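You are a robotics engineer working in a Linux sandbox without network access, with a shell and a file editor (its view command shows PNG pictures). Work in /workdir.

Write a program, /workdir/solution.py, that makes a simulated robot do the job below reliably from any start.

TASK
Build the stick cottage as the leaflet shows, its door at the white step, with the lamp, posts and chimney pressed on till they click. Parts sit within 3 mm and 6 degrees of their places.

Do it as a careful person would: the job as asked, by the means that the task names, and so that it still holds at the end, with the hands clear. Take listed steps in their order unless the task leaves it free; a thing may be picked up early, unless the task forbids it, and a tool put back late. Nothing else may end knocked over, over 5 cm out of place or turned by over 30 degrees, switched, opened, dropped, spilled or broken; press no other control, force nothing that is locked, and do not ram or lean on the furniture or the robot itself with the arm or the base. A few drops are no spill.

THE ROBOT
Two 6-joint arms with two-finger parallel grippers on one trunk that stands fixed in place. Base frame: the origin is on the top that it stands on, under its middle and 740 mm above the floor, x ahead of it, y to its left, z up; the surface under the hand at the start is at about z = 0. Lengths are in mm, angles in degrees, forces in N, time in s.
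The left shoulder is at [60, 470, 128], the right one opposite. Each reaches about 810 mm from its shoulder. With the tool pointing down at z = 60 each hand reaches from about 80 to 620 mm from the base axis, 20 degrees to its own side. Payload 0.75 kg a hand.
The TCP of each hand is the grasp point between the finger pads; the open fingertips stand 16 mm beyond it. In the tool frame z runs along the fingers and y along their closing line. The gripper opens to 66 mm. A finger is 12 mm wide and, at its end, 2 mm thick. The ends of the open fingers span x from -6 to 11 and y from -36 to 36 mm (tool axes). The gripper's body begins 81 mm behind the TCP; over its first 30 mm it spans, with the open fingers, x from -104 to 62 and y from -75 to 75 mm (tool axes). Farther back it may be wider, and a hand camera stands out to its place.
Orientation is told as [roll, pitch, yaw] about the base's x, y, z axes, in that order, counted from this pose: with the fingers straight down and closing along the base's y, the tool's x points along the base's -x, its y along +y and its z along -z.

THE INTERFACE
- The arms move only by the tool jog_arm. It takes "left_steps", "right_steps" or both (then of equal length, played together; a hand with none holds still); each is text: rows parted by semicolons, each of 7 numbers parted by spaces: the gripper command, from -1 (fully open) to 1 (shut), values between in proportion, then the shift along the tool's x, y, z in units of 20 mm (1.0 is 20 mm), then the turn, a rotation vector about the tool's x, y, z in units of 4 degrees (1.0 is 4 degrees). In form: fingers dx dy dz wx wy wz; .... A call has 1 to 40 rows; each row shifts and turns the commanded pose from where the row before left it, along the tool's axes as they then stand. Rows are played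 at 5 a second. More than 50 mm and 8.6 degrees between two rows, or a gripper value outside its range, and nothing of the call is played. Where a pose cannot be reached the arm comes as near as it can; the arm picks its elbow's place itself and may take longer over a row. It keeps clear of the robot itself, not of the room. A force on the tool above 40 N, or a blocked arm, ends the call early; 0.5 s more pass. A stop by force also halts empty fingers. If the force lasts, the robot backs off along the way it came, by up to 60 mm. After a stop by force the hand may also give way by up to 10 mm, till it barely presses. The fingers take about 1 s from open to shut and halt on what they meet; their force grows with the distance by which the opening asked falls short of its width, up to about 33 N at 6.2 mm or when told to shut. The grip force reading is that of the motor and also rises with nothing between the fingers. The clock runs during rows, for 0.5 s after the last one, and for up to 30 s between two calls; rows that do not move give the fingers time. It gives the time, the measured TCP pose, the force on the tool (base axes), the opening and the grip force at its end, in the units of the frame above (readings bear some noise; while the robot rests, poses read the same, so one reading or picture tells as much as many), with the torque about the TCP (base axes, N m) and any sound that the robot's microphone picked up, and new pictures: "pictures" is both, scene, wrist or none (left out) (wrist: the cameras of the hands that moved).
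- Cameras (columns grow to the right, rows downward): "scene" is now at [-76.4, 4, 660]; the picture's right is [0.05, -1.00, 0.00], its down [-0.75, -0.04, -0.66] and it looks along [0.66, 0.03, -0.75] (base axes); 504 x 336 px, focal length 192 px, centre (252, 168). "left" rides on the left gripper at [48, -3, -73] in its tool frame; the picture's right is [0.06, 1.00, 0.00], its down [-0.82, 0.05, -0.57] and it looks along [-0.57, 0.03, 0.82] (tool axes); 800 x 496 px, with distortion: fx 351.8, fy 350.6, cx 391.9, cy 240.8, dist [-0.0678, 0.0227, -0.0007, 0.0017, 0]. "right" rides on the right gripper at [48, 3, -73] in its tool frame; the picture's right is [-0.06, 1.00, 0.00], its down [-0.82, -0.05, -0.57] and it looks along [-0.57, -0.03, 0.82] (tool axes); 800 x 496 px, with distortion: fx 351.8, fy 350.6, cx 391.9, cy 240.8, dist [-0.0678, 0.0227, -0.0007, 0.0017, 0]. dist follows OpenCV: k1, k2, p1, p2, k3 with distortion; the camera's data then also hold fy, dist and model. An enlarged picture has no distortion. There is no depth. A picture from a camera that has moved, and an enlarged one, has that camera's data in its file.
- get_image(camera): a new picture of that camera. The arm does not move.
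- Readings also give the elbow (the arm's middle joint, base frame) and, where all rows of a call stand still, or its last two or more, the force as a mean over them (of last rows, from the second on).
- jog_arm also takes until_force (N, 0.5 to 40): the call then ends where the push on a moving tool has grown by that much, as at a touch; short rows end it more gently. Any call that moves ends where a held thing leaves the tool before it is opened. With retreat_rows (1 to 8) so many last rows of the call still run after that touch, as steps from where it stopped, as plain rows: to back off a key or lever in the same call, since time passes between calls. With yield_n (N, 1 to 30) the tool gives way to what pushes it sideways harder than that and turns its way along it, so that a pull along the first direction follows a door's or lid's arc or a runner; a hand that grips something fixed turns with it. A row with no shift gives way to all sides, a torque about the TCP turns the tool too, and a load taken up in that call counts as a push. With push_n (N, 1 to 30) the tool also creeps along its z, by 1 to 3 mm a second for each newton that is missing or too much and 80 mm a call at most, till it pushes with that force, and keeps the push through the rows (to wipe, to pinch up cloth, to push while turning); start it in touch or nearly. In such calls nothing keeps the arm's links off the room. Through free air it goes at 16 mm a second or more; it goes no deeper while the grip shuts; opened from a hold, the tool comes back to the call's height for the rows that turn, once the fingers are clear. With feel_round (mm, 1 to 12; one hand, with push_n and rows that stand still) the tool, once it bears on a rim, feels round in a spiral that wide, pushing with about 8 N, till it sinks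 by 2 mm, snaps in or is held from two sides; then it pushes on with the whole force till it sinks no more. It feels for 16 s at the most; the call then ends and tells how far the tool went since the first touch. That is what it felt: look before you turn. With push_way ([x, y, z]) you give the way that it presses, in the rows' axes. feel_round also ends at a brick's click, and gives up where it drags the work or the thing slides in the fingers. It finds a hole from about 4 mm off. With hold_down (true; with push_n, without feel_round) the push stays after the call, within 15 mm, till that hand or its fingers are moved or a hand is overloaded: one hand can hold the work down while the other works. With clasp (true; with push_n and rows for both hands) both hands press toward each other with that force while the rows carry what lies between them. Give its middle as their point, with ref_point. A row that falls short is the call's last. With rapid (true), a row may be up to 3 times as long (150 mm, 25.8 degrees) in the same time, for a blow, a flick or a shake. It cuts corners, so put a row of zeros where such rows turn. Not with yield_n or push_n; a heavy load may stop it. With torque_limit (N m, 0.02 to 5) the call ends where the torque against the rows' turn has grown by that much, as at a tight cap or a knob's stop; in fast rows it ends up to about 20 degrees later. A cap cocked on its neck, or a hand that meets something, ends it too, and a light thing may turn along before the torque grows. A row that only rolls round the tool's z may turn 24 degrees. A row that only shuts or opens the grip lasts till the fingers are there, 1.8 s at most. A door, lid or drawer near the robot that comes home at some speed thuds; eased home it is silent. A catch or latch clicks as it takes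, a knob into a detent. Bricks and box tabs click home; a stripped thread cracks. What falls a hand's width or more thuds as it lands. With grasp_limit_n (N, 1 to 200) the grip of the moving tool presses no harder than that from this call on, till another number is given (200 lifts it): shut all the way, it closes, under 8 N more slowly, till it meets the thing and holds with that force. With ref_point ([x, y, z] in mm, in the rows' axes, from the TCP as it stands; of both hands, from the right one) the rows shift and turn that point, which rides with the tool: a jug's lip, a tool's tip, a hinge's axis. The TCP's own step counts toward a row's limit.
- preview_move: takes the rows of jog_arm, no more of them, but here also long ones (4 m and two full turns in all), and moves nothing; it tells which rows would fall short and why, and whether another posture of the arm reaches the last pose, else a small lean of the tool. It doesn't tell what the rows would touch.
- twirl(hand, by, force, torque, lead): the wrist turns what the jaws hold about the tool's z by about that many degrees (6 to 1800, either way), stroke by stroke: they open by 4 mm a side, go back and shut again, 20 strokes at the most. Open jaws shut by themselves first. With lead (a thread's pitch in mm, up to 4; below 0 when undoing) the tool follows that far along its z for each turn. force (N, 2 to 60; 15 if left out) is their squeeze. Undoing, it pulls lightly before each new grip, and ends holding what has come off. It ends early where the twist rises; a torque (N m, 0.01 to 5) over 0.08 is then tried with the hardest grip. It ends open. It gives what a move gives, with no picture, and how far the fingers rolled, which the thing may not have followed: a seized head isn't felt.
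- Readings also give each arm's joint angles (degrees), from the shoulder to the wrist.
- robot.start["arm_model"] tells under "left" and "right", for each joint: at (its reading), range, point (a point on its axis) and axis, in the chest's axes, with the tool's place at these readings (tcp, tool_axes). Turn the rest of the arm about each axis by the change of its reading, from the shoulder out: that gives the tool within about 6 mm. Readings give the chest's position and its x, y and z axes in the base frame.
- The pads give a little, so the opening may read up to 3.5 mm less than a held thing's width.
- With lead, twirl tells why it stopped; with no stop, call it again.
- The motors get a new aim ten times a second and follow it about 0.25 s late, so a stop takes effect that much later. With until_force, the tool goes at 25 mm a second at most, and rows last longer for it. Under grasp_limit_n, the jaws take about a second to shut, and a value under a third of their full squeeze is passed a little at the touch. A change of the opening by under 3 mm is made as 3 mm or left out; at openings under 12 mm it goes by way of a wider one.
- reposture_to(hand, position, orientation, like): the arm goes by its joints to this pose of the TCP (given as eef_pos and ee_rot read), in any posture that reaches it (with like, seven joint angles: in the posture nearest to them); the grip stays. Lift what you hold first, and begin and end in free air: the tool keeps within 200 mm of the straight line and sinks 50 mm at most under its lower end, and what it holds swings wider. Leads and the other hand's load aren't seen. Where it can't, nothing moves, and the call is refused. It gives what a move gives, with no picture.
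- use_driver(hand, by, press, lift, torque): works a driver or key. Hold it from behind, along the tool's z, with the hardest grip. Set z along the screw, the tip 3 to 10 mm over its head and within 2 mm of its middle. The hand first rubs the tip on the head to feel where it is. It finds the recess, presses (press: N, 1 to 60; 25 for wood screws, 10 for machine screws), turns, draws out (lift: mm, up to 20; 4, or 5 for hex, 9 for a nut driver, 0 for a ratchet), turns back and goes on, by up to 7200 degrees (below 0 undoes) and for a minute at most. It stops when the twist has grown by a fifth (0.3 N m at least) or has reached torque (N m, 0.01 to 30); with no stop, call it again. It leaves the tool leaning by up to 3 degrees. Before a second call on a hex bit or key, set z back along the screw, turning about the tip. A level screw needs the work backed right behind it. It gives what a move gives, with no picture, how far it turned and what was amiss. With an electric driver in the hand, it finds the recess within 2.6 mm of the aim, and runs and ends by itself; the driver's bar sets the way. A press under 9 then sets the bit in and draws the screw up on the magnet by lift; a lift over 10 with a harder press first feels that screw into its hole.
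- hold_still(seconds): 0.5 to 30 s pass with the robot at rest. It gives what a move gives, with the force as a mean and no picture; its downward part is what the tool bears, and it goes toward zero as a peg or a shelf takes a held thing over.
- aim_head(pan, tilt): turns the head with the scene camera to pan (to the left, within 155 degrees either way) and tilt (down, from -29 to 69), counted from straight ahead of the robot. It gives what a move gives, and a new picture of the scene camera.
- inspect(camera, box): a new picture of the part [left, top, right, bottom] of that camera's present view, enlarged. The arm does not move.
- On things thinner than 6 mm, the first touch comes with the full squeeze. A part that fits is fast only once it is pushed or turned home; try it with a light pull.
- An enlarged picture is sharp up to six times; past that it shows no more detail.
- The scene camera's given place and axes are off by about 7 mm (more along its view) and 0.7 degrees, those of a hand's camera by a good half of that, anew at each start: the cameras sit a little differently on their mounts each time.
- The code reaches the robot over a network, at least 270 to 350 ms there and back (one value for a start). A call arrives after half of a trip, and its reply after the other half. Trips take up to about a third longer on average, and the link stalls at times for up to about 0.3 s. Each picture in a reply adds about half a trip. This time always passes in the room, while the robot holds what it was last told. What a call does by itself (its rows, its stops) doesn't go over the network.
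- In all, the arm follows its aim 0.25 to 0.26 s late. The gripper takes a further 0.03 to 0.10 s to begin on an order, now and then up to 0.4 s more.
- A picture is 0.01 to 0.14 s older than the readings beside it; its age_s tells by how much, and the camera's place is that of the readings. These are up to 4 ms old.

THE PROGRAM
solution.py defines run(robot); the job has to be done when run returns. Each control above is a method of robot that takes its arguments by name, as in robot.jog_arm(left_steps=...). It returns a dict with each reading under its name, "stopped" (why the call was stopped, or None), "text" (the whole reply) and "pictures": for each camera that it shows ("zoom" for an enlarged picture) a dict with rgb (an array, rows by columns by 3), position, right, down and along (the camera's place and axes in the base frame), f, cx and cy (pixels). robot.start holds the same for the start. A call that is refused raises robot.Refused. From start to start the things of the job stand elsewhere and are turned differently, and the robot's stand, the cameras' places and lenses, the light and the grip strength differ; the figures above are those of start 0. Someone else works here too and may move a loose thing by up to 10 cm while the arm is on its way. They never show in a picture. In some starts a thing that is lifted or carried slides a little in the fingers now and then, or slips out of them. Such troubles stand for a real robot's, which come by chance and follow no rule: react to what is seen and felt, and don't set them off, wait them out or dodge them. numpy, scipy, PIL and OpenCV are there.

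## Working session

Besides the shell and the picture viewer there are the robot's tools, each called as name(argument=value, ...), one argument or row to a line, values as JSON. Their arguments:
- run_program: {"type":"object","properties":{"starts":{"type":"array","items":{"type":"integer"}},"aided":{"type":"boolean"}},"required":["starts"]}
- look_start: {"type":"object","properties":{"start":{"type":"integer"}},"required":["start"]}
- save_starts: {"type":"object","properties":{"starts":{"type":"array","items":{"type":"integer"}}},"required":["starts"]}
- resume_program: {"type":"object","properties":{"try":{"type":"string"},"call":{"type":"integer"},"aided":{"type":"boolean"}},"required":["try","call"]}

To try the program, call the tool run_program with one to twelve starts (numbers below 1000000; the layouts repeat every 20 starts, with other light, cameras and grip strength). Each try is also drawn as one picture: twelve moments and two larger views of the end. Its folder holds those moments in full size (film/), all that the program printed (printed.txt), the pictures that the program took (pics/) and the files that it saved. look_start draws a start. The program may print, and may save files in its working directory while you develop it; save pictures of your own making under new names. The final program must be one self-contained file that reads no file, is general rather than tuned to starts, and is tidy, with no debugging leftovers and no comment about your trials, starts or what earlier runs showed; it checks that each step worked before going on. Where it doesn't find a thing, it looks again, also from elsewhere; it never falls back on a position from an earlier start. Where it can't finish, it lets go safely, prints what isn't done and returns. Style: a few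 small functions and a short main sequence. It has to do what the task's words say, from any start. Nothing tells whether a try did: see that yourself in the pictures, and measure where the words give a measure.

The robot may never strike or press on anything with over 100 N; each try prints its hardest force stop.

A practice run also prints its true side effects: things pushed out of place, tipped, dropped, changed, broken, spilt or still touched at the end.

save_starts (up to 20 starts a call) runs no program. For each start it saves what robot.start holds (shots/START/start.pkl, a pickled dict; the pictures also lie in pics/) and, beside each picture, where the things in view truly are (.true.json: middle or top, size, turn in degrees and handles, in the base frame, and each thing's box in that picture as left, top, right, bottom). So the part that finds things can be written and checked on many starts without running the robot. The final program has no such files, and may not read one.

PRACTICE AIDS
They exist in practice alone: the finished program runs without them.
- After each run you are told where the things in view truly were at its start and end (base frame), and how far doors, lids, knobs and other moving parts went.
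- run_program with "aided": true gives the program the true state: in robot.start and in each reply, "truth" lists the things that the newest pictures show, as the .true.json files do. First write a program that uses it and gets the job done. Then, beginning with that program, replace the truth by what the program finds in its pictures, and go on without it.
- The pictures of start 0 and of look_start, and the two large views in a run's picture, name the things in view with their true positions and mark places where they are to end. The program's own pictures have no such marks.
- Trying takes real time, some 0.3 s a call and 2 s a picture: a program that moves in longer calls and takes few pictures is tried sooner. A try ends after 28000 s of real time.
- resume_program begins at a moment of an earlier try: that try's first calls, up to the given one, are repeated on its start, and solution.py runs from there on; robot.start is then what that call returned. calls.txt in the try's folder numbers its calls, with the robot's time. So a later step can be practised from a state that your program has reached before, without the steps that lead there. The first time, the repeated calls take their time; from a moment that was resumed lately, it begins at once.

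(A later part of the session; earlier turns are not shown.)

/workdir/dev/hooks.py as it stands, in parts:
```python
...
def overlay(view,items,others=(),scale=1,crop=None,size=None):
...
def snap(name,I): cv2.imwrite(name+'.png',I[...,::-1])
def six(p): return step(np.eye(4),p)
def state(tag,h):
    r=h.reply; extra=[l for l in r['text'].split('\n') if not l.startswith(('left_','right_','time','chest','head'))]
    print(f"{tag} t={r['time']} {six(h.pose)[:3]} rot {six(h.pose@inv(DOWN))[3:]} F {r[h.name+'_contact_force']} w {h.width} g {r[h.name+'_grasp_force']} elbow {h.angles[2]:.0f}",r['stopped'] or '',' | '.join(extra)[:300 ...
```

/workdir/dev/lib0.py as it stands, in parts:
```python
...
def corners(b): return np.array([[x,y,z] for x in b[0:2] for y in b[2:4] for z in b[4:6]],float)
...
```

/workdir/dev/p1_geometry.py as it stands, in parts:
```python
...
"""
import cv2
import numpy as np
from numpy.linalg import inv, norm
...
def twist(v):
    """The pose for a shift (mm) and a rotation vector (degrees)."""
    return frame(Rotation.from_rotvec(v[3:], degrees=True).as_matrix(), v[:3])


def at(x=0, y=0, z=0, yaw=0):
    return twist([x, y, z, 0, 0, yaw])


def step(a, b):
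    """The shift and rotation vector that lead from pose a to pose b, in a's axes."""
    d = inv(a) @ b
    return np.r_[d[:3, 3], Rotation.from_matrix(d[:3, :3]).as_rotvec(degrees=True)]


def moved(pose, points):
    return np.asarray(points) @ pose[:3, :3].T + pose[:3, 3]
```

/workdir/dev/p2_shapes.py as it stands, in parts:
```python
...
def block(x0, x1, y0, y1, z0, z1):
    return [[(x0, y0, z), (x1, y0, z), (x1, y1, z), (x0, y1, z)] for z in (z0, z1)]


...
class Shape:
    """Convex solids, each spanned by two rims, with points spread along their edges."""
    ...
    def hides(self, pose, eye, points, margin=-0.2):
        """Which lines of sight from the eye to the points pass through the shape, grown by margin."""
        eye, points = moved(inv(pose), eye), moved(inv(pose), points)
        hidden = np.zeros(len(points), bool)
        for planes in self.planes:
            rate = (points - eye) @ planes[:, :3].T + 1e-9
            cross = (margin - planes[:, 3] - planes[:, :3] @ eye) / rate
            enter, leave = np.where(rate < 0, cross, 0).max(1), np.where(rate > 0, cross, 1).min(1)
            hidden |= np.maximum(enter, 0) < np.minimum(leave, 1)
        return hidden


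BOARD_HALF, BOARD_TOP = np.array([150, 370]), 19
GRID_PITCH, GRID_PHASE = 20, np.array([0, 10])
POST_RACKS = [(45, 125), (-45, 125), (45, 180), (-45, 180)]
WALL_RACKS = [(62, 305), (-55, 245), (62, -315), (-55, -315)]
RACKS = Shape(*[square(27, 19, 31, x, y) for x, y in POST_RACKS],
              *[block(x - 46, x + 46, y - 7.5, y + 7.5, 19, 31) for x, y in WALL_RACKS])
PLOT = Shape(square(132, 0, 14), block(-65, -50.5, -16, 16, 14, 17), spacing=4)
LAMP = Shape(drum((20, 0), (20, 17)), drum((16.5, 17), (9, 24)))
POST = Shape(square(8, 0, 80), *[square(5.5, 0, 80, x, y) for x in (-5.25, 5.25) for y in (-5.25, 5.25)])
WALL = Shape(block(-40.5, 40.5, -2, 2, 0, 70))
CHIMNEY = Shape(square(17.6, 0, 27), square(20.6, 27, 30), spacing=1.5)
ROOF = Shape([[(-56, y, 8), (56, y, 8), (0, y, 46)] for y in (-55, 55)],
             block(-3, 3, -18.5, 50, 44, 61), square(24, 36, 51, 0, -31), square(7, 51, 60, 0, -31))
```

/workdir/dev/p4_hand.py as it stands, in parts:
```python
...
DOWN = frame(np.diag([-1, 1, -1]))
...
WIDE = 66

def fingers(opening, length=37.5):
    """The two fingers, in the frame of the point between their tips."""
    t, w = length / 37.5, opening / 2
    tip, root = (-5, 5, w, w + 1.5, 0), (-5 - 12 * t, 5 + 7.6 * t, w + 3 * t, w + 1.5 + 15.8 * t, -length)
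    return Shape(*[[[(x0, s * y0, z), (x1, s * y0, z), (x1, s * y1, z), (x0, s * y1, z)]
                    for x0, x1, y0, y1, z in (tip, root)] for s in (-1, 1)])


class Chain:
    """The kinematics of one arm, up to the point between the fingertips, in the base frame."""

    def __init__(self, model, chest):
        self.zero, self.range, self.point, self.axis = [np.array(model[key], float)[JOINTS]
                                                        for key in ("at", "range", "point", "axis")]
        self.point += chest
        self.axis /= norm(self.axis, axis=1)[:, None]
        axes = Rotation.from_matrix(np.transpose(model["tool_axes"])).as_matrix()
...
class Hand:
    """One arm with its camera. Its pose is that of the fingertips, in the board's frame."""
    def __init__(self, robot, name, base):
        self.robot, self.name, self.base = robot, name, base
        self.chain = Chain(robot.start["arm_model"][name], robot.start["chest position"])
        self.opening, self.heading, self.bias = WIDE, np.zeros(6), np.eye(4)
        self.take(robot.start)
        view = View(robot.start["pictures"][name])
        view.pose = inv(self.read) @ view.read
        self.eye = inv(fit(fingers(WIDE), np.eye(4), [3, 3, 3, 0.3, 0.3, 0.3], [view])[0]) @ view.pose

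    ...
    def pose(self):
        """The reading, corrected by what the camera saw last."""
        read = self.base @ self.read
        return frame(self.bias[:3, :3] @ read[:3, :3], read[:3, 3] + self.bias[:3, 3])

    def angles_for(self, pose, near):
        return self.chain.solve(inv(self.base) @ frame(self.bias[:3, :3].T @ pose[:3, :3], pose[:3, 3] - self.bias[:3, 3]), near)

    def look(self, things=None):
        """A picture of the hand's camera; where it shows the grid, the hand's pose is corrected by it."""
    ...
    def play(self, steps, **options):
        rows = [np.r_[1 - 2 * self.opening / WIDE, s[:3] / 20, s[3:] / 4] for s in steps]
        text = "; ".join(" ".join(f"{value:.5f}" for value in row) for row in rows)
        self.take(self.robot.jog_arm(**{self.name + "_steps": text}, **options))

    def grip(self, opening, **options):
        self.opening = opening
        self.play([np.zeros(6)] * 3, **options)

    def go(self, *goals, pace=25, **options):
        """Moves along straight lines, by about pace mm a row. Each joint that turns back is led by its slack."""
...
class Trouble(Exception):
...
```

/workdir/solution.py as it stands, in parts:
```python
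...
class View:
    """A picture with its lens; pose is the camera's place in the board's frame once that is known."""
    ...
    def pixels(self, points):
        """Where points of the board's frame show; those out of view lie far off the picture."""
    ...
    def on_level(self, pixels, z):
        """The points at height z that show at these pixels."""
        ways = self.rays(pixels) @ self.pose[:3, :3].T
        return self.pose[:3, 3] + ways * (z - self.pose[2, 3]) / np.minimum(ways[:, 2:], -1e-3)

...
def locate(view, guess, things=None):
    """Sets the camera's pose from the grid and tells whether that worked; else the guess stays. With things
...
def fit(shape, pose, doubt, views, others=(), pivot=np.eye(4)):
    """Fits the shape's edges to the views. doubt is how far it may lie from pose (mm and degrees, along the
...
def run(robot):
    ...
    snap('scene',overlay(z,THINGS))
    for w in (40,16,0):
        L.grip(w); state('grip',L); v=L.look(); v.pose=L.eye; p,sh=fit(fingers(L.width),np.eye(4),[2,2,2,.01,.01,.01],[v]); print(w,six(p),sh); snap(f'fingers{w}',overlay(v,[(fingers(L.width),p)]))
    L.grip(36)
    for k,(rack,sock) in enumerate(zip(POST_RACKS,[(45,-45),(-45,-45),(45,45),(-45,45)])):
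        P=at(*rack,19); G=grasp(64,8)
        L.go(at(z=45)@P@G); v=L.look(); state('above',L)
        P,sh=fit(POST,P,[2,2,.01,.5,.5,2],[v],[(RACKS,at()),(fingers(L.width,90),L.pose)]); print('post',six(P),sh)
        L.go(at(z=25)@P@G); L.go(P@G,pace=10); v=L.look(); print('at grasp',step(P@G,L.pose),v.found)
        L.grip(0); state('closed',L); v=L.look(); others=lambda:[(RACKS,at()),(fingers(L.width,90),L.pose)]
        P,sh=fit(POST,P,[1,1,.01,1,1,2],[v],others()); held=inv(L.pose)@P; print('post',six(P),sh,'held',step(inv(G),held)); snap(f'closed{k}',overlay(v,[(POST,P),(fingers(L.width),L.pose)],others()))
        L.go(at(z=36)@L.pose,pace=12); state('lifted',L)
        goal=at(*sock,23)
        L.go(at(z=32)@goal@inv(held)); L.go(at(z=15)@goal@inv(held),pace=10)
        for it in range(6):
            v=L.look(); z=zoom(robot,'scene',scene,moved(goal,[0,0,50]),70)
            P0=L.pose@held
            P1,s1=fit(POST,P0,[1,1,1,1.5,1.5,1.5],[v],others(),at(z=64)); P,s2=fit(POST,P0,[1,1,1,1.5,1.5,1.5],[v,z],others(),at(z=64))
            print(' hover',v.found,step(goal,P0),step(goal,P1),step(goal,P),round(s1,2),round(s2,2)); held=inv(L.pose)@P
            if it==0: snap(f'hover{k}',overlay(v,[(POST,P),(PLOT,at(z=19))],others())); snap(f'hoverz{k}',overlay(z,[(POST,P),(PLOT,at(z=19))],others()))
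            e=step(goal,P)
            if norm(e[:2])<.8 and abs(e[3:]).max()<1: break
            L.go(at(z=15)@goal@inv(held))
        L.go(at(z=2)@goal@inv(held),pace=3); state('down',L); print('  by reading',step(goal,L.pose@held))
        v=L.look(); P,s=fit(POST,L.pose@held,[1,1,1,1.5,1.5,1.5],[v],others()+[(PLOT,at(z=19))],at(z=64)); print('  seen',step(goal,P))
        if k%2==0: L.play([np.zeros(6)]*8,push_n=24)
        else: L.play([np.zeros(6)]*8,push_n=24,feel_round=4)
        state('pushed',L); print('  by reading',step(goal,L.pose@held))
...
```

View /tmp/a.png

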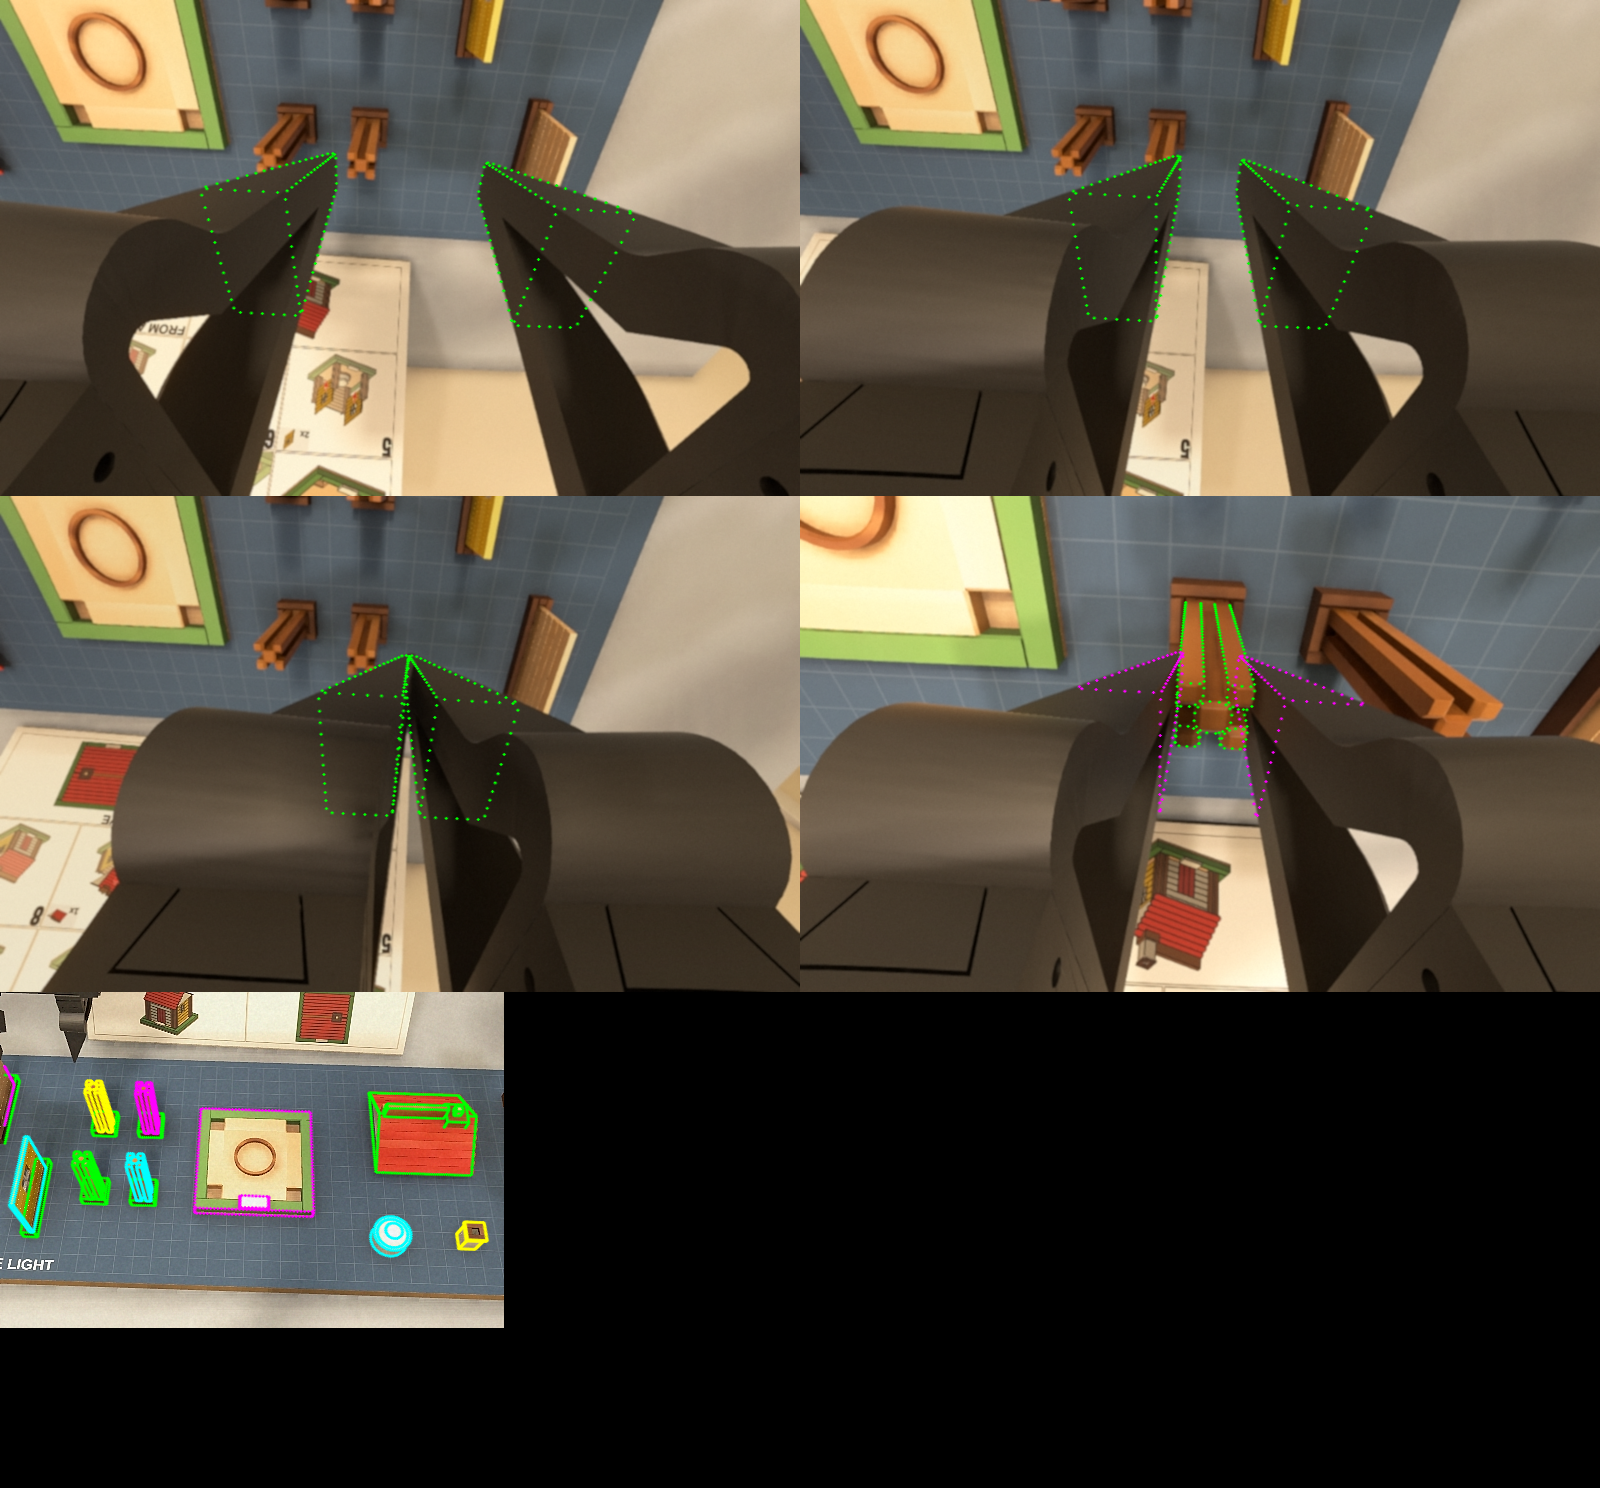

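```bash
cd /workdir; python3 - <<'E'
import re
s=open('dev/p2_shapes.py').read()
s=s.replace('''        return hidden


BOARD_HALF''','''        return hidden

    def gap(self, pose, points):
        """About how far the nearest of the points is from the shape; below zero inside it."""
        points = moved(inv(pose), points)
        return min((points @ planes[:, :3].T + planes[:, 3]).max(1).min() for planes in self.planes)


BOARD_HALF''')
open('dev/p2_shapes.py','w').write(s)
s=open('dev/p4_hand.py').read()
a=s.index('def fingers'); b=s.index('class Chain')
s=s[:a]+'''def finger_solids(opening, length):
    t, w = length / 37.5, opening / 2
    rims = (-5, 5, w, w + 1.5, 0), (-5 - 12 * t, 5 + 7.6 * t, w + 3 * t, w + 1.5 + 15.8 * t, -length)
    return [[[(x0, side * y0, z), (x1, side * y0, z), (x1, side * y1, z), (x0, side * y1, z)] for x0, x1, y0, y1, z in rims]
            for side in (-1, 1)]


@cache
def gripper(opening):
    """Fingers, slides, body and camera, in the frame of the point between the fingertips."""
    slides = [block(-30, 23, side * (opening / 2 + 3), side * (opening / 2 + 33), -98, -55) for side in (-1, 1)]
    return Shape(*finger_solids(opening, 60), *slides, block(-107, 59, -75, 75, -130, -98), block(30, 65, -22, 22, -120, -94), spacing=5)


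'''+s[b:]
s=s.replace("fit(fingers(WIDE),","fit(Shape(*finger_solids(WIDE, 37.5)),")
open('dev/p4_hand.py','w').write(s)
s=open('dev/p1_geometry.py').read()
s=s.replace('import cv2\n','from functools import cache\n\nimport cv2\n')
open('dev/p1_geometry.py','w').write(s)
E
cat > dev/e2.py <<'E'
def find_board(robot):
    view = View(robot.start["pictures"]["scene"]); view.pose = view.read
    red, green, blue = cv2.split(view.rgb)
    mask = ((green > 1.05 * red) & (green > 1.25 * blue) & (green>50)).astype(np.uint8)
    spots = view.on_level(np.argwhere(mask)[:, ::-1], 33)
    spots = spots[norm(spots - np.median(spots, 0), axis=1) < 130]
    return at(*((np.percentile(spots,3,0)+np.percentile(spots,97,0))/2)[:2])
def zoom(robot, camera, view, centre, radius):
    px = view.pixels([centre])[0]; r = radius * view.focal / norm(centre - view.pose[:3, 3])
    z = View(robot.inspect(camera=camera, box=[int(px[0]-r), int(px[1]-r), int(px[0]+r), int(px[1]+r)])["pictures"]["zoom"]); z.pose = view.pose
    return z
def grasp(point, reach, yaw=0, lean=0): return at(*point,yaw) @ twist([0,0,0,0,-lean,0]) @ DOWN @ at(z=reach)
class Part:
    def __init__(s,name,shape,pose,goals,hand,point,reach,yaws,width,depth):
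        s.__dict__.update(locals())
def kit():
    P=[Part('lamp',LAMP,at(-90,-150,19),[at(0,0,33,a) for a in range(0,360,30)],'right',(0,0,12.5),5,range(0,360,30),40,5)]
    for r,g in zip(POST_RACKS,[(45,-45),(-45,-45),(45,45),(-45,45)]):
        P.append(Part('post',POST,at(*r,19),[at(*g,23,a) for a in range(0,360,90)],'left',(0,0,64),8,range(0,360,90),16,10))
    for n,r,g,h in zip(('plain','winL','winR','door'),WALL_RACKS,([at(45,0,33,90),at(45,0,33,-90)],[at(0,45,33),at(0,45,33,180)],[at(0,-45,33),at(0,-45,33,180)],[at(-45,0,33,90)]),('left','left','right','right')):
        P.append(Part(n,WALL,at(*r,19),g,h,(0,0,58),8,(0,180),4,70))
    P.append(Part('roof',ROOF,at(45,-195,19),[at(0,0,97)],'right',(0,5,54),5,(90,270),6,8))
    P.append(Part('chimney',CHIMNEY,at(-90,-235,19),[at(0,-31,148,a) for a in range(0,360,90)],'right',(0,0,18),8,range(0,360,90),19,10))
    return P
class Site:
    def __init__(s,robot):
        s.robot=robot; B=find_board(robot); s.parts=kit()
        s.scene=View(robot.start["pictures"]["scene"]); s.scene.pose=inv(B)@s.scene.read
        s.hands={n:Hand(robot,n,inv(B)) for n in ('left','right')}
        for h in s.hands.values(): h.look(s.things())
        s.hands['right'].go(at(0,-280,220)@DOWN); s.hands['left'].go(at(0,280,220)@DOWN)
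        z=zoom(robot,'scene',s.scene,np.array([0,0,19.]),150); ok=locate(z,s.scene.pose,s.things()); s.scene.pose=z.pose
    def things(s,but=None): return [(RACKS,at()),(PLOT,at(z=19))]+[(p.shape,p.pose) for p in s.parts if p is not but]
    def gap(s,points,but=None): return min([points[:,2].min()-19]+[sh.gap(p,points) for sh,p in s.things(but)])
    def elbow(s,h,pose):
        d=(inv(h.base)@pose)[:2,3]-h.chain.point[1,:2]; w=-np.degrees(np.arctan2(d[1],d[0])); x=-pose[:3,0]; yaw=np.degrees(np.arctan2(x[1],x[0]))
        q=h.angles_for(pose,np.array([w,20,70,0,90,(w+yaw+180)%360-180]))
        return -1 if q is None or abs(q[5])>150 else q[2]
    def plan(s,h,part):
        for lean in range(0,50,5):
            found=[]
            for yaw in part.yaws:
                G=grasp(part.point,part.reach,yaw,lean)
                if s.elbow(h,at(z=45)@part.pose@G)<35 or s.gap(moved(part.pose@G,gripper(min(66,part.width+20)).points),part)<4: continue
                for goal in part.goals:
                    e=s.elbow(h,at(z=part.depth+8)@goal@G)
                    if e>=40 and s.gap(moved(goal@G,gripper(min(66,part.width+12)).points),part)>1:
                        turn=norm(step(part.pose,goal)[3:]); facing=-(goal@G)[0,0]
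                        found.append((turn/90-facing+0.5*(part.pose@G)[0,0]-e/30,lean,yaw,e,G,goal))
            if found: return min(found,key=lambda f:f[0])[1:]
        raise Trouble('no plan')
    def travel(s,h,goal,part=None,held=None):
        pts=gripper(round(h.width)).points
        if part is not None: pts=np.vstack([pts,moved(held,part.shape.points)])
        for z in np.arange(max(h.pose[2,3],goal[2,3]),260,8):
            a,b=at(z=z-h.pose[2,3])@h.pose,at(z=z-goal[2,3])@goal; way=step(a,b)
            if all(s.gap(moved(a@twist(way*t),pts),part)>10 for t in np.linspace(0,1,30)): break
        print('  travel at',z)
        h.go(a,b,goal)
def take(S,part,k):
    h=S.hands[part.hand]; lean,yaw,e,G,goal=S.plan(h,part); print('=====',part.name,'lean',lean,'yaw',yaw,'elbow',e,six(goal))
    h.grip(min(66,part.width+20)); top=part.shape.corners[:,2].max()-G[2,3]
    S.travel(h,at(z=top+18)@part.pose@G); v=h.look()
    others=lambda:S.things(part)+[(gripper(round(h.width)),h.pose)]
    P,sh=fit(part.shape,part.pose,[2,2,.01,.3,.3,2],[v],others()); print(' seen',v.found,step(part.pose,P),round(sh,2)); part.pose=P
    h.go(at(z=top+2)@P@G); h.go(P@G,pace=10); v=h.look(); print(' at grasp',step(P@G,h.pose),v.found)
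    h.grip(0); state(' closed',h); v=h.look()
    P,sh=fit(part.shape,P,[1,1,.01,.5,.5,1],[v],others()); held=inv(h.pose)@P; print(' held',step(inv(G),held),round(sh,2)); snap(f'closed{k}',overlay(v,[(part.shape,P)],others()))
    h.go(at(z=20)@h.pose,pace=10); state(' lifted',h)
    return h,held,goal
def put(S,part,k,h,held,goal):
    others=lambda:S.things(part)+[(gripper(round(h.width)),h.pose)]
    hover=at(z=part.depth+5)@goal; piv=at(*part.point)
    S.travel(h,at(z=8)@hover@inv(held),part,held); h.go(hover@inv(held),pace=5)
    def see(tag,name=None):
        v=h.look(); P0=h.pose@held; z=zoom(S.robot,'scene',S.scene,moved(P0,[0,0,30]),65)
        P1,s1=fit(part.shape,P0,[1,1,1,1.5,1.5,1.5],[v],others(),piv); P,s2=fit(part.shape,P0,[1,1,1,1.5,1.5,1.5],[v,z],others(),piv)
        print(' ',tag,v.found,step(goal,P0),step(goal,P1),step(goal,P),round(s1,2),round(s2,2))
        if name: snap(name,overlay(v,[(part.shape,P),(PLOT,at(z=19))],others())); snap(name+'z',overlay(z,[(part.shape,P),(PLOT,at(z=19))],others()))
        return P
    for it in range(6):
        P=see('hover',f'hover{k}' if it==0 else None); held=inv(h.pose)@P; e=step(goal,P)
        if norm(e[:2])<.8 and abs(e[3:]).max()<1: break
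        h.go(hover@inv(held))
    h.go(at(z=max(0,part.depth-10))@goal@inv(held),pace=3); state(' down',h); P=see('down')
    if part.depth>30:
        h.go(goal@inv(held),pace=6); state(' down',h); P=see('down')
    way=list(h.pose[:3,:3].T@[0,0,-1])
    h.play([np.zeros(6)]*8,push_n=24 if part.name in('lamp','post','chimney') else 5,push_way=way)
    state(' pushed',h); P=see('pushed',f'pushed{k}')
    h.grip(min(66,part.width+14)); state(' open',h); h.go(at(z=45)@h.pose,pace=12); v=h.look(); P,s=fit(part.shape,goal,[1,1,2,1.5,1.5,1.5],[v],others()); print('  final',step(goal,P),round(s,2))
    part.pose=P
def run(robot):
    S=Site(robot)
    for k,part in enumerate(S.parts):
        if k and S.parts[k-1].hand!=part.hand:
            o=S.hands[S.parts[k-1].hand]; S.travel(o,at(0,280 if o.name=='left' else -280,180)@DOWN)
        put(S,part,k,*take(S,part,k))
    S.travel(S.hands['right'],at(0,-280,220)@DOWN)
E
./mk hooks.py e2.py; python3 -c "import ast;ast.parse(open('solution.py').read())"
```

```text
(no output)
```

run_program(
  starts=[5],
)

```text
start 5: the program crashed; ended at 383 s after 276 calls; force stops 0; side effects: none; picture: runs/011_start5/film.png
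truly, at the start (base frame, mm): cottage plot middle [264.0, -20.0, 29.0], turned -90.0 degrees; plain wall middle [326.0, 285.0, 54.0], turned 0.0 degrees; window wall middle [209.0, 225.0, 54.0], turned 0.0 degrees; window wall middle [326.0, -335.0, 54.0], turned 0.0 degrees; door wall middle [209.0, -335.0, 54.0], turned 0.0 degrees; cottage roof middle [309.0, -215.0, 50.0], turned -90.0 degrees; battery puck lamp middle [174.0, -170.0, 32.0], turned -90.0 degrees; grooved post middle [219.0, 105.0, 59.0], turned -90.0 degrees; grooved post middle [309.0, 105.0, 59.0], turned -90.0 degrees; grooved post middle [219.0, 160.0, 59.0], turned -90.0 degrees; grooved post middle [309.0, 160.0, 59.0], turned -90.0 degrees; chimney stack middle [174.0, -255.0, 34.0], turned -90.0 degrees; blue craft board middle [264.0, -20.0, 16.0], turned -90.0 degrees; stick cottage leaflet middle [546.0, -7.0, 133.0], turned -91.0 degrees
truly, at the end (base frame, mm): cottage plot middle [271.0, 4.0, 29.0], turned -82.0 degrees; plain wall middle [350.0, -22.0, 41.0], turned -177.0 degrees; window wall middle [262.0, 20.0, 54.0], turned 28.0 degrees; window wall middle [240.0, -100.0, 29.0], turned -1.0 degrees; door wall middle [209.0, -335.0, 54.0], turned 0.0 degrees; cottage roof middle [309.0, -215.0, 50.0], turned -90.0 degrees; battery puck lamp middle [271.0, 4.0, 46.0], turned -83.0 degrees; grooved post middle [233.0, -47.0, 64.0], turned -82.0 degrees; grooved post middle [321.0, 1.0, 41.0], turned -172.0 degrees; grooved post middle [220.0, 43.0, 63.0], turned -83.0 degrees; grooved post middle [310.0, 55.0, 64.0], turned -82.0 degrees; chimney stack middle [174.0, -255.0, 34.0], turned -90.0 degrees; blue craft board middle [264.0, -20.0, 16.0], turned -90.0 degrees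; stick cottage leaflet middle [546.0, -7.0, 133.0], turned -91.0 degrees
he tool's z of: [150.0, -200.0]
  travel at 174.32921279826363
  hover True [13.7  0.1 76.3  0.1  2.7  1.8] [13.7  0.1 76.8 -0.   3.3  1.5] [16.7  0.2 75.1  0.1  0.9  1.6] 0.95 0.73
  hover True [-1.6  1.  75.2 -0.2  0.1  0.3] [-1.8  0.8 75.4 -0.4  0.2  0.3] [-1.9  0.7 75.7 -0.5  0.3  0.4] 0.94 0.74
  hover True [ 2.7 -0.9 74.7  0.2  0.1 -0.7] [ 2.8 -0.8 74.5  0.3  0.1 -0.8] [ 2.7 -1.2 75.6 -0.   0.1 -0.8] 0.91 0.63
  hover True [-2.4  0.7 75.7 -0.1 -0.   0.2] [-2.3  1.  74.7  0.1 -0.1  0.2] [-2.5  0.9 75.   0.   0.1  0.2] 0.97 0.75
  hover True [ 2.2 -1.5 75.8  0.   0.1  0.1] [ 2.4 -1.4 75.4  0.1 -0.1  0. ] [ 2.2 -1.5 75.8  0.  -0.   0.1] 0.92 0.73
  hover True [ 0.1  2.  76.   0.4 -0.3  0.1] [ 0.2  2.1 75.5  0.5 -0.4  0.1] [ 0.1  2.  75.8  0.4 -0.3  0.1] 0.93 0.74
 down t=369.6 [  1.  -45.6 143.6] rot [0.1 1.8 0.3] F [0.0, 0.4, 2.9] w 3.1 g 32.6 elbow 76  right joints allow a turn about the tool's z of: [110.0, -230.0]
  down True [ 1.4 -0.7 59.6 -0.   0.   0.1] [ 1.4 -0.6 59.4  0.   0.   0. ] [-0.8 -0.8 60.6 -0.2  1.8  0. ] 0.97 0.76
 down t=374.2 [ -1.6 -43.1  83.3] rot [0.1 1.6 0. ] F [2.8, 5.1, 9.0] w 3.1 g 33.2 elbow 84  right joints allow a turn about the tool's z of: [110.0, -230.0]
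  down True [-1.1  2.2 -0.4  0.  -0.1 -0.8] [-1.3  2.4 -0.6 -0.   0.  -0.6] [-2.1  1.1 -0.2 -1.1  0.7 -0.6] 0.97 0.84
 pushed t=377.9 [ -1.5 -42.5  83.5] rot [ 0.2  1.4 -0.6] F [3.7, 5.7, 7.5] w 3.1 g 33.2 elbow 84  right joints allow a turn about the tool's z of: [110.0, -230.0]
  pushed True [-1.1  2.5 -0.4  0.2 -0.2 -0.8] [-1.3  2.7 -0.6  0.1 -0.1 -0.6] [-1.9  2.9 -0.3  0.2  0.4 -0.6] 0.99 0.83
 open t=380.8 [ -2.  -43.1  83.2] rot [ 0.1  1.6 -0.7] F [1.0, -0.4, 3.3] w 17.7 g 0.1 elbow 84  right joints allow a turn about the tool's z of: [110.0, -230.0]
  final [ 0.1 -1.6  0.6 -1.9  0.3  4.5] 0.42
Traceback (most recent call last):
  File "solution.py", line 573, in run
    put(S,part,k,*take(S,part,k))
                  ~~~~^^^^^^^^^^
  File "solution.py", line 536, in take
    h=S.hands[part.hand]; lean,yaw,e,G,goal=S.plan(h,part); print('=====',part.name,'lean',lean,'yaw',yaw,'elbow',e,six(goal))
                                            ~~~~~~^^^^^^^^
  File "solution.py", line 526, in plan
    raise Trouble('no plan')
<run_path>.Trouble: no plan
```

```bash
cd /workdir; sed -e 's/ *\(left\|right\) joints allow.*\]//' runs/011_start5/printed.txt | head -120 | cut -c1-230
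```

```text
===== lamp lean 0 yaw 0 elbow 71.63184984046485 [ 0.  0. 33.  0.  0.  0.]
  travel at 220.4091456716936
 seen True [-0.1  0.1 -0.  -0.1 -0.2  0.1] 0.53
 at grasp [ 0.2 -0.6  0.1 -0.1 -0.2  0.1] True
 closed t=20.8 [ -90.9 -150.6   26.1] rot [ 0.  -0.2 -0. ] F [0.2, -0.3, 4.0] w 38.4 g 33.2 elbow 122
 held [ 0.4 -0.   0.3 -0.1  0.   0.3] 0.41
 lifted t=23.5 [ -91.4 -152.    44.1] rot [-0.8 -0.1  0.1] F [-0.1, 0.0, -4.7] w 38.4 g 32.7 elbow 120
  travel at 58.153165451990446
  hover True [ 1.9  2.5 11.8  0.6 -0.4  1.1] [ 2.5  2.5 10.9  1.  -1.2  1. ] [ 2.6  2.4 11.2  0.8 -1.6  1.1] 0.43 0.49
  hover True [-0.5 -2.4  8.8 -0.3  0.3 -0.4] [-0.5 -2.4  8.6 -0.7  0.7 -0.4] [-0.5 -2.5  9.5 -1.  -0.1 -0.2] 0.44 0.47
  hover True [ 1.6  0.6  9.2  0.  -0.2  0.2] [1.6 0.8 8.5 0.4 0.5 0.2] [ 1.6  0.6  9.1  0.1 -0.3  0. ] 0.42 0.48
  hover True [-1.3 -0.8  9.7 -0.2  0.4  0.1] [-1.4 -0.6  9.1  0.   1.3  0.1] [-1.4 -0.8  9.9 -0.4  0.6  0. ] 0.43 0.49
  hover True [ 2.2  0.9 10.2  0.1 -0.3 -0.1] [ 2.2  1.1  9.3  0.4  0.5 -0. ] [ 2.3  0.9 10.   0.1 -0.3 -0.1] 0.42 0.49
  hover True [-2.  -0.4 10.7  0.1  0.   0. ] [-2.  -0.3 10.1  0.4  0.8  0.1] [-2.  -0.4 10.5  0.2  0.1 -0.1] 0.44 0.46
 down t=47.3 [-0.4  1.9 44.6] rot [ 1.1  1.5 -0.4] F [0.5, 1.2, 8.7] w 38.4 g 33.2 elbow 73
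  down True [ 0.5  1.8  4.1  0.3  0.1 -0.3] [ 0.5  2.   3.4  0.3  0.8 -0.4] [ 0.6  2.   3.4  0.5  0.2 -0.3] 0.41 0.51
 pushed t=51.0 [ 0.5  3.7 39.8] rot [ 2.1  1.  -0.5] F [-1.8, -2.7, 25.8] w 38.4 g 33.0 elbow 75 | heard: snap
  pushed True [ 1.4  3.4 -0.5  1.5 -0.4 -0.5] [ 0.6  3.5 -0.3  0.7  1.7 -0.3] [ 1.   3.6 -0.8  1.1  0.6 -0.4] 0.42 0.4
 open t=53.9 [ 0.6 10.4 39.2] rot [ 3.6  0.3 -0.7] F [0.1, 3.6, 20.4] w 53.0 g 0.0 elbow 75
  final [ 0.3  2.6  1.6 -2.3  1.2 -0.2] 0.36
  travel at 180.0
===== post lean 15 yaw 270 elbow 50.02985874592002 [ 45. -45.  23.   0.   0.   0.]
  travel at 224.74317784183248
 seen True [ 0.1  0.5 -0.  -0.1  0.1  0.9] 0.65
 at grasp [-0.4  0.1  0.5  0.1 -0.1  0.6] True
 closed t=76.5 [ 45.4 123.2  74.4] rot [-11.7 -12.  -89.3] F [0.5, 0.3, 3.6] w 15.0 g 33.0 elbow 101
 held [-0.4 -0.   0.7  0.   0.5 -0.1] 0.63
 lifted t=79.1 [ 44.1 124.3  93.5] rot [-11.6 -11.3 -88.8] F [1.3, -1.0, -4.2] w 15.0 g 33.1 elbow 98
  travel at 109.5278020015675
  hover True [ 0.7 -2.5 14.1 -0.3 -0.3  0.6] [ 1.1 -3.9 13.  -1.5 -0.7 -0.2] [ 1.1 -3.5 13.8 -1.  -0.7 -0.1] 0.73 0.71
  hover True [-1.6  1.6 16.2  0.3  0.6  0. ] [-1.7  1.1 15.1 -0.2  0.7  0. ] [-1.7  1.6 16.2  0.3  0.7  0. ] 0.76 0.74
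  hover True [ 0.3 -0.9 14.8  0.  -0.4 -0.1] [ 0.2 -1.2 14.4  0.1 -0.3 -0.2] [ 0.3 -1.  14.7  0.  -0.3 -0.1] 0.75 0.74
  hover True [ 0.5 -0.5 14.9 -0.3  0.2 -0. ] [ 0.4 -0.9 14.4 -0.7  0.2  0. ] [ 0.4 -0.5 14.9 -0.3  0.2  0. ] 0.72 0.72
 down t=96.0 [ 46.4 -46.8  88.4] rot [-11.3 -12.2 -88.7] F [-1.0, 4.6, 8.2] w 15.0 g 33.6 elbow 51
  down True [ 1.8 -0.5  9.6 -0.6 -0.2  0.1] [ 1.6 -0.1  8.6 -0.  -0.1  0.3] [ 1.6  0.   8.5  0.1 -0.   0.3] 0.72 0.74
 pushed t=99.8 [ 47.  -58.4  87.3] rot [-13.2 -15.8 -88.8] F [2.7, -6.0, 22.9] w 15.3 g 32.8 elbow 53
  pushed True [  3.3 -15.3   8.5  -4.1  -1.7   0. ] [ 2.1 -9.9  8.3  0.6 -0.5  0.9] [  2.2 -12.4   8.1  -1.1  -0.5   0.8] 0.64 0.48
 open t=103.0 [ 42.6 -47.   51.3] rot [-10.7 -11.5 -88.8] F [-2.0, 4.4, 1.2] w 30.3 g 0.1 elbow 55
  final [ 0.6 -0.1  4.7  0.4  0.1  1.5] 0.19
===== post lean 5 yaw 0 elbow 41.2551773485733 [-45. -45.  23.   0.   0.   0.]
  travel at 125.0
 seen True [-0.2 -0.   0.  -0.1 -0.1 -0. ] 0.77
 at grasp [ 1.1  0.6  0.8  0.1 -0.1 -0.2] True
 closed t=119.6 [-45.7 125.7  73.7] rot [-0.1 -5.4  0.1] F [0.3, 1.2, 4.2] w 15.0 g 32.9 elbow 102
 held [ 0.8 -0.6  1.3 -0.5 -0.  -0.7] 0.75
 lifted t=122.1 [-47.1 126.4  92.7] rot [ 0.5 -5.1  0.3] F [0.0, 0.1, -3.2] w 15.0 g 33.0 elbow 100
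  travel at 108.77346507839937
  hover True [ 1.  -0.8 10.2  0.4 -0.2  0.4] [ 0.9 -0.8  8.8  0.3  0.2  0.7] [ 0.8 -0.8  8.8  0.2  0.3  0.7] 0.8 0.77
  hover True [-0.4  1.1  8.   0.5 -0.  -0.2] [-0.2  1.1  7.8  0.5 -0.1 -0.3] [-0.2  1.1  7.8  0.5 -0.1 -0.3] 0.8 0.79
  hover True [-1.6  2.5 13.5  0.6  0.6  0.1] [-1.1  2.6 13.7  0.7  0.2 -0.2] [-1.3  2.5 14.   0.6  0.1 -0.1] 0.8 0.76
  hover True [ 0.6 -3.4 18.1 -0.8 -0.3 -0.1] [ 0.9 -3.4 17.8 -0.8 -0.4 -0.1] [ 1.  -3.4 18.  -0.8 -0.6 -0.1] 0.76 0.72
  hover True [ 0.1  0.8 15.8  0.   0.2  0. ] [ 0.1  0.9 15.6  0.1  0.3  0. ] [ 0.1  0.9 15.9  0.1  0.2  0.1] 0.78 0.75
  hover True [ 0.6 -0.9 14.6 -0.1 -0.3 -0.1] [ 0.4 -0.8 14.3  0.  -0.1 -0.3] [ 0.5 -0.9 14.6 -0.  -0.2 -0.2] 0.8 0.76
 down t=146.7 [-44.9 -45.5  87.5] rot [-0.3 -4.9  0.5] F [2.1, -9.4, 4.4] w 15.0 g 33.4 elbow 44
  down True [ 1.  -1.2  8.9 -0.8 -0.3 -0. ] [ 0.3 -1.2  8.4 -0.7  0.4 -0. ] [ 0.3 -1.2  8.4 -0.7  0.4 -0. ] 0.81 0.78
 pushed t=150.5 [-43.7 -47.9  87. ] rot [-2.8 -5.7  0.7] F [-2.2, 2.3, 25.2] w 15.3 g 33.2 elbow 49
  pushed True [ 2.8 -6.   8.3 -3.3 -1.2 -0. ] [ 1.6 -2.4  8.2  0.   0.1  0.3] [ 1.4 -2.4  8.1 -0.   0.2  0.3] 0.73 0.7
 open t=153.6 [-43.3 -46.4  61.1] rot [-0.9 -5.7  0.8] F [1.1, -2.2, 2.0] w 30.3 g 0.1 elbow 50
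  final [ 1.5 -1.  -1.1 -0.3  1.6  1.1] 0.82
===== post lean 0 yaw 0 elbow 63.20653727147967 [45. 45. 23.  0.  0.  0.]
  travel at 117.0
 seen True [-0.  -0.1  0.  -0.1 -0.2 -0.3] 0.81
 at grasp [1.3 1.4 0.9 0.1 0.  0.1] True
 closed t=168.4 [ 43.6 181.3  73.3] rot [-0.2 -0.3 -0.4] F [0.9, -2.8, 3.6] w 15.3 g 32.9 elbow 101
 held [ 1.2 -0.9  1.7 -0.9 -0.   0.3] 0.79
 lifted t=170.8 [ 43.1 181.4  92.1] rot [ 0.1  0.3 -0.6] F [-0.5, -0.6, -4.2] w 15.3 g 32.9 elbow 98
  travel at 100.31153460378721
  hover True [ 0.8 -2.7 15.5 -0.5 -0.4  0.4] [ 0.2 -2.8 14.  -0.5  0.3  0.4] [ 1.3 -2.7 15.4 -0.4 -1.1  0.5] 0.79 0.8
  hover True [-1.2  1.8 13.5  0.2  0.3  0. ] [-1.2  1.9 12.9  0.2  0.4 -0.3] [-1.8  1.6 12.9  0.1  0.8  0.1] 0.78 0.77
  hover True [ 0.4  0.4 14.2  0.2  0.1  0. ] [-0.1  0.7 13.3  0.4  0.8 -0.2] [-0.2  0.4 13.8  0.2  0.7  0.2] 0.79 0.75
 down t=184.9 [44.7 42.7 86.3] rot [ 0.2 -1.1 -0.5] F [3.3, -3.2, 12.4] w 15.0 g 33.3 elbow 64
  down True [ 1.3 -2.7  7.9 -0.7 -0.6  0.1] [ 1.6 -1.8  8.   0.2 -0.7 -0.5] [ 0.8 -2.1  7.9 -0.1 -0.2 -0.3] 0.8 0.78
 pushed t=188.7 [45.4 41.7 85.8] rot [-1.1 -1.7 -0.5] F [-1.5, 3.8, 25.9] w 15.3 g 32.7 elbow 66
  pushed True [ 2.8 -5.3  7.4 -2.  -1.4  0. ] [ 2.4 -2.   7.6  1.  -0.7 -0.3] [ 0.8 -2.6  7.5  0.6  0.5 -0.7] 0.76 0.76
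 open t=191.9 [44.1 44.4 60.9] rot [ 0.7 -1.  -0.5] F [0.7, -0.5, 1.8] w 30.3 g 0.1 elbow 67
  final [ 2.5 -0.9  0.8  0.1 -0.2  0.1] 0.83
===== post lean 0 yaw 0 elbow 77.19823045611471 [-45.  45.  23.   0.   0.   0.]
  travel at 117.0
 seen True [-0.   0.2  0.  -0.  -0.2 -0.1] 0.8
 at grasp [ 0.8  0.6 -0.5  0.1  0.2  0.1] True
 closed t=206.0 [-45.3 180.9  75. ] rot [-0.1 -0.1 -0.2] F [1.0, 0.5, 4.4] w 15.0 g 33.3 elbow 112
 held [ 0.2 -0.6  0.1 -0.5 -0.2  0.3] 0.79
 lifted t=208.4 [-45.7 182.1  93.7] rot [ 0.2 -0.1 -0.4] F [0.3, 0.1, -3.9] w 15.3 g 33.1 elbow 110
  travel at 101.86426218209377
  hover True [ 0.9 -2.7 14.8 -0.3 -0.2  0.4] [ 0.5 -2.8 13.2 -0.5  0.5  0.5] [ 0.4 -3.  13.3 -0.6  0.5  0.6] 0.74 0.74
  hover True [-0.7  1.  13.5  0.2  0.3 -0.3] [ 0.   1.1 13.7  0.3 -0.3 -0.7] [-0.4  1.  13.5  0.2  0.  -0.6] 0.78 0.76
  hover True [-0.1  0.3 16.1  0.2 -0.2 -0.2] [-0.5  0.3 16.   0.2  0.2 -0.2] [-0.6  0.1 16.   0.1  0.3 -0. ] 0.73 0.68
 down t=222.7 [-43.9  43.5  82.2] rot [ 0.6 -0.9 -0.1] F [0.7, -0.6, 3.1] w 15.0 g 33.2 elbow 78
  down True [ 1.6 -1.7  1.7 -0.3 -0.2  0.1] [ 2.4 -1.3  1.8  0.1 -0.8 -0.2] [ 2.1 -1.4  1.7 -0.1 -0.6 -0.1] 0.82 0.8
 pushed t=226.4 [-43.6  42.   78.1] rot [-1.  -1.4 -0.2] F [-2.0, 4.2, 27.4] w 15.3 g 33.0 elbow 80 | heard: snap
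  pushed True [ 2.6 -4.7 -1.9 -1.9 -0.9  0.1] [ 0.5 -2.7 -1.5  0.   0.8 -0.5] [ 0.2 -2.9 -1.5 -0.1  1.  -0.4] 0.67 0.68
 open t=229.4 [-44.9  44.2  57.3] rot [ 0.7 -0.9 -0.2] F [0.3, 0.1, 2.3] w 30.3 g 0.1 elbow 80
  final [ 0.8 -2.9 -0.9 -0.3  1.2  0.5] 0.73
===== plain lean 10 yaw 0 elbow 46.88108182971259 [ 45.   0.  33.   0.   0. -90.]
  travel at 115.0
 seen True [-0.3 -0.   0.  -0.1 -0.  -0.1] 0.92
 at grasp [ 0.1 -0.8  0.4  0.1  0.1  0. ] True
 closed t=244.5 [ 62.8 304.3  67.7] rot [-0.3 -9.9 -0.1] F [0.0, -0.6, 5.4] w 2.7 g 33.5 elbow 124
 held [ 0.5  0.3  1.3  0.4 -0.   0.1] 0.92
 lifted t=247.1 [ 61.4 305.5  86.5] rot [-0.1 -9.4 -0.4] F [0.0, -0.7, -4.5] w 2.7 g 32.9 elbow 122
  travel at 172.78528736205706
  hover True [ 2.5  2.1 75.2  0.7 -0.7  0.7] [ 3.5  2.1 74.9  0.4 -1.4  0.7] [ 2.6  2.  74.8  0.4 -0.8  0.8] 0.83 0.92
  hover True [-1.9 -0.8 65.4 -0.8  1.1  0.1] [ 0.3 -0.5 65.1 -0.6 -0.4 -0.2] [-1.6 -0.7 65.5 -0.7  0.9  0. ] 0.78 0.85
  hover True [-0.2  0.  76.2  0.4  0.1  0. ] [ 1.4  0.  75.9  0.3 -1.  -0.2] [-0.4  0.1 76.3  0.4  0.1  0.1] 0.78 0.87
 down t=263.9 [ 43.   -5.5 154.1] rot [ -8.6  -9.2 -90.2] F [3.3, -9.1, 7.6] w 2.7 g 33.2 elbow 51
  down True [ 5.3 -0.5 71.8  0.6 -1.6 -0.3] [ 6.4 -0.5 71.4  0.5 -2.3 -0.4] [ 5.1 -0.5 71.6  0.6 -1.4 -0.2] 0.79 0.87
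 down t=268.8 [43.8 -4.1 86.3] rot [ -8.7  -8.4 -89.9] F [1.8, -6.6, 14.3] w 2.7 g 33.4 elbow 62
  down True [ 3.6 -1.4  4.  -0.1 -1.2 -0.2] [ 3.7 -1.6  4.2  1.  -1.5  1.5] [ 5.  -1.6  2.5  0.9 -2.8  1.6] 0.55 0.43
 pushed t=272.4 [42.9 -1.3 85.5] rot [ -8.6  -7.9 -90.1] F [-0.2, -3.1, 9.6] w 2.7 g 33.0 elbow 62
  pushed True [ 1.2 -1.9  3.6 -0.2 -0.7 -0.3] [ 1.6 -1.7  3.5  1.1 -1.3  1.1] [ 2.2 -1.7  3.   1.1 -2.   1.2] 0.64 0.5
 open t=275.3 [46.1  4.3 74.6] rot [ -7.4  -6.3 -89.9] F [-0.7, 0.5, 1.9] w 17.7 g 0.0 elbow 62
  final [-0.  -1.2  3.2  0.3 -0.5 -0.7] 0.64
===== winL lean 0 yaw 0 elbow 59.99748184524858 [ 0. 45. 33.  0.  0.  0.]
  travel at 120.47513671468292
 seen True [-0.3  0.1  0.   0.   0.  -0.1] 0.96
 at grasp [ 1.4 -0.8 -0.6  0.1  0.3  0.1] True
 closed t=291.1 [-57.2 244.2  69.1] rot [-0.2  0.5 -0.2] F [0.3, -0.5, 5.5] w 2.0 g 33.5 elbow 125
 held [ 2.7  0.3 -0.1  0.4 -0.4  0.1] 0.93
 lifted t=293.6 [-58.4 245.8  88.8] rot [ 0.2  0.5 -0.2] F [0.1, -0.7, -4.1] w 2.0 g 33.0 elbow 123
  travel at 166.06896066631697
```

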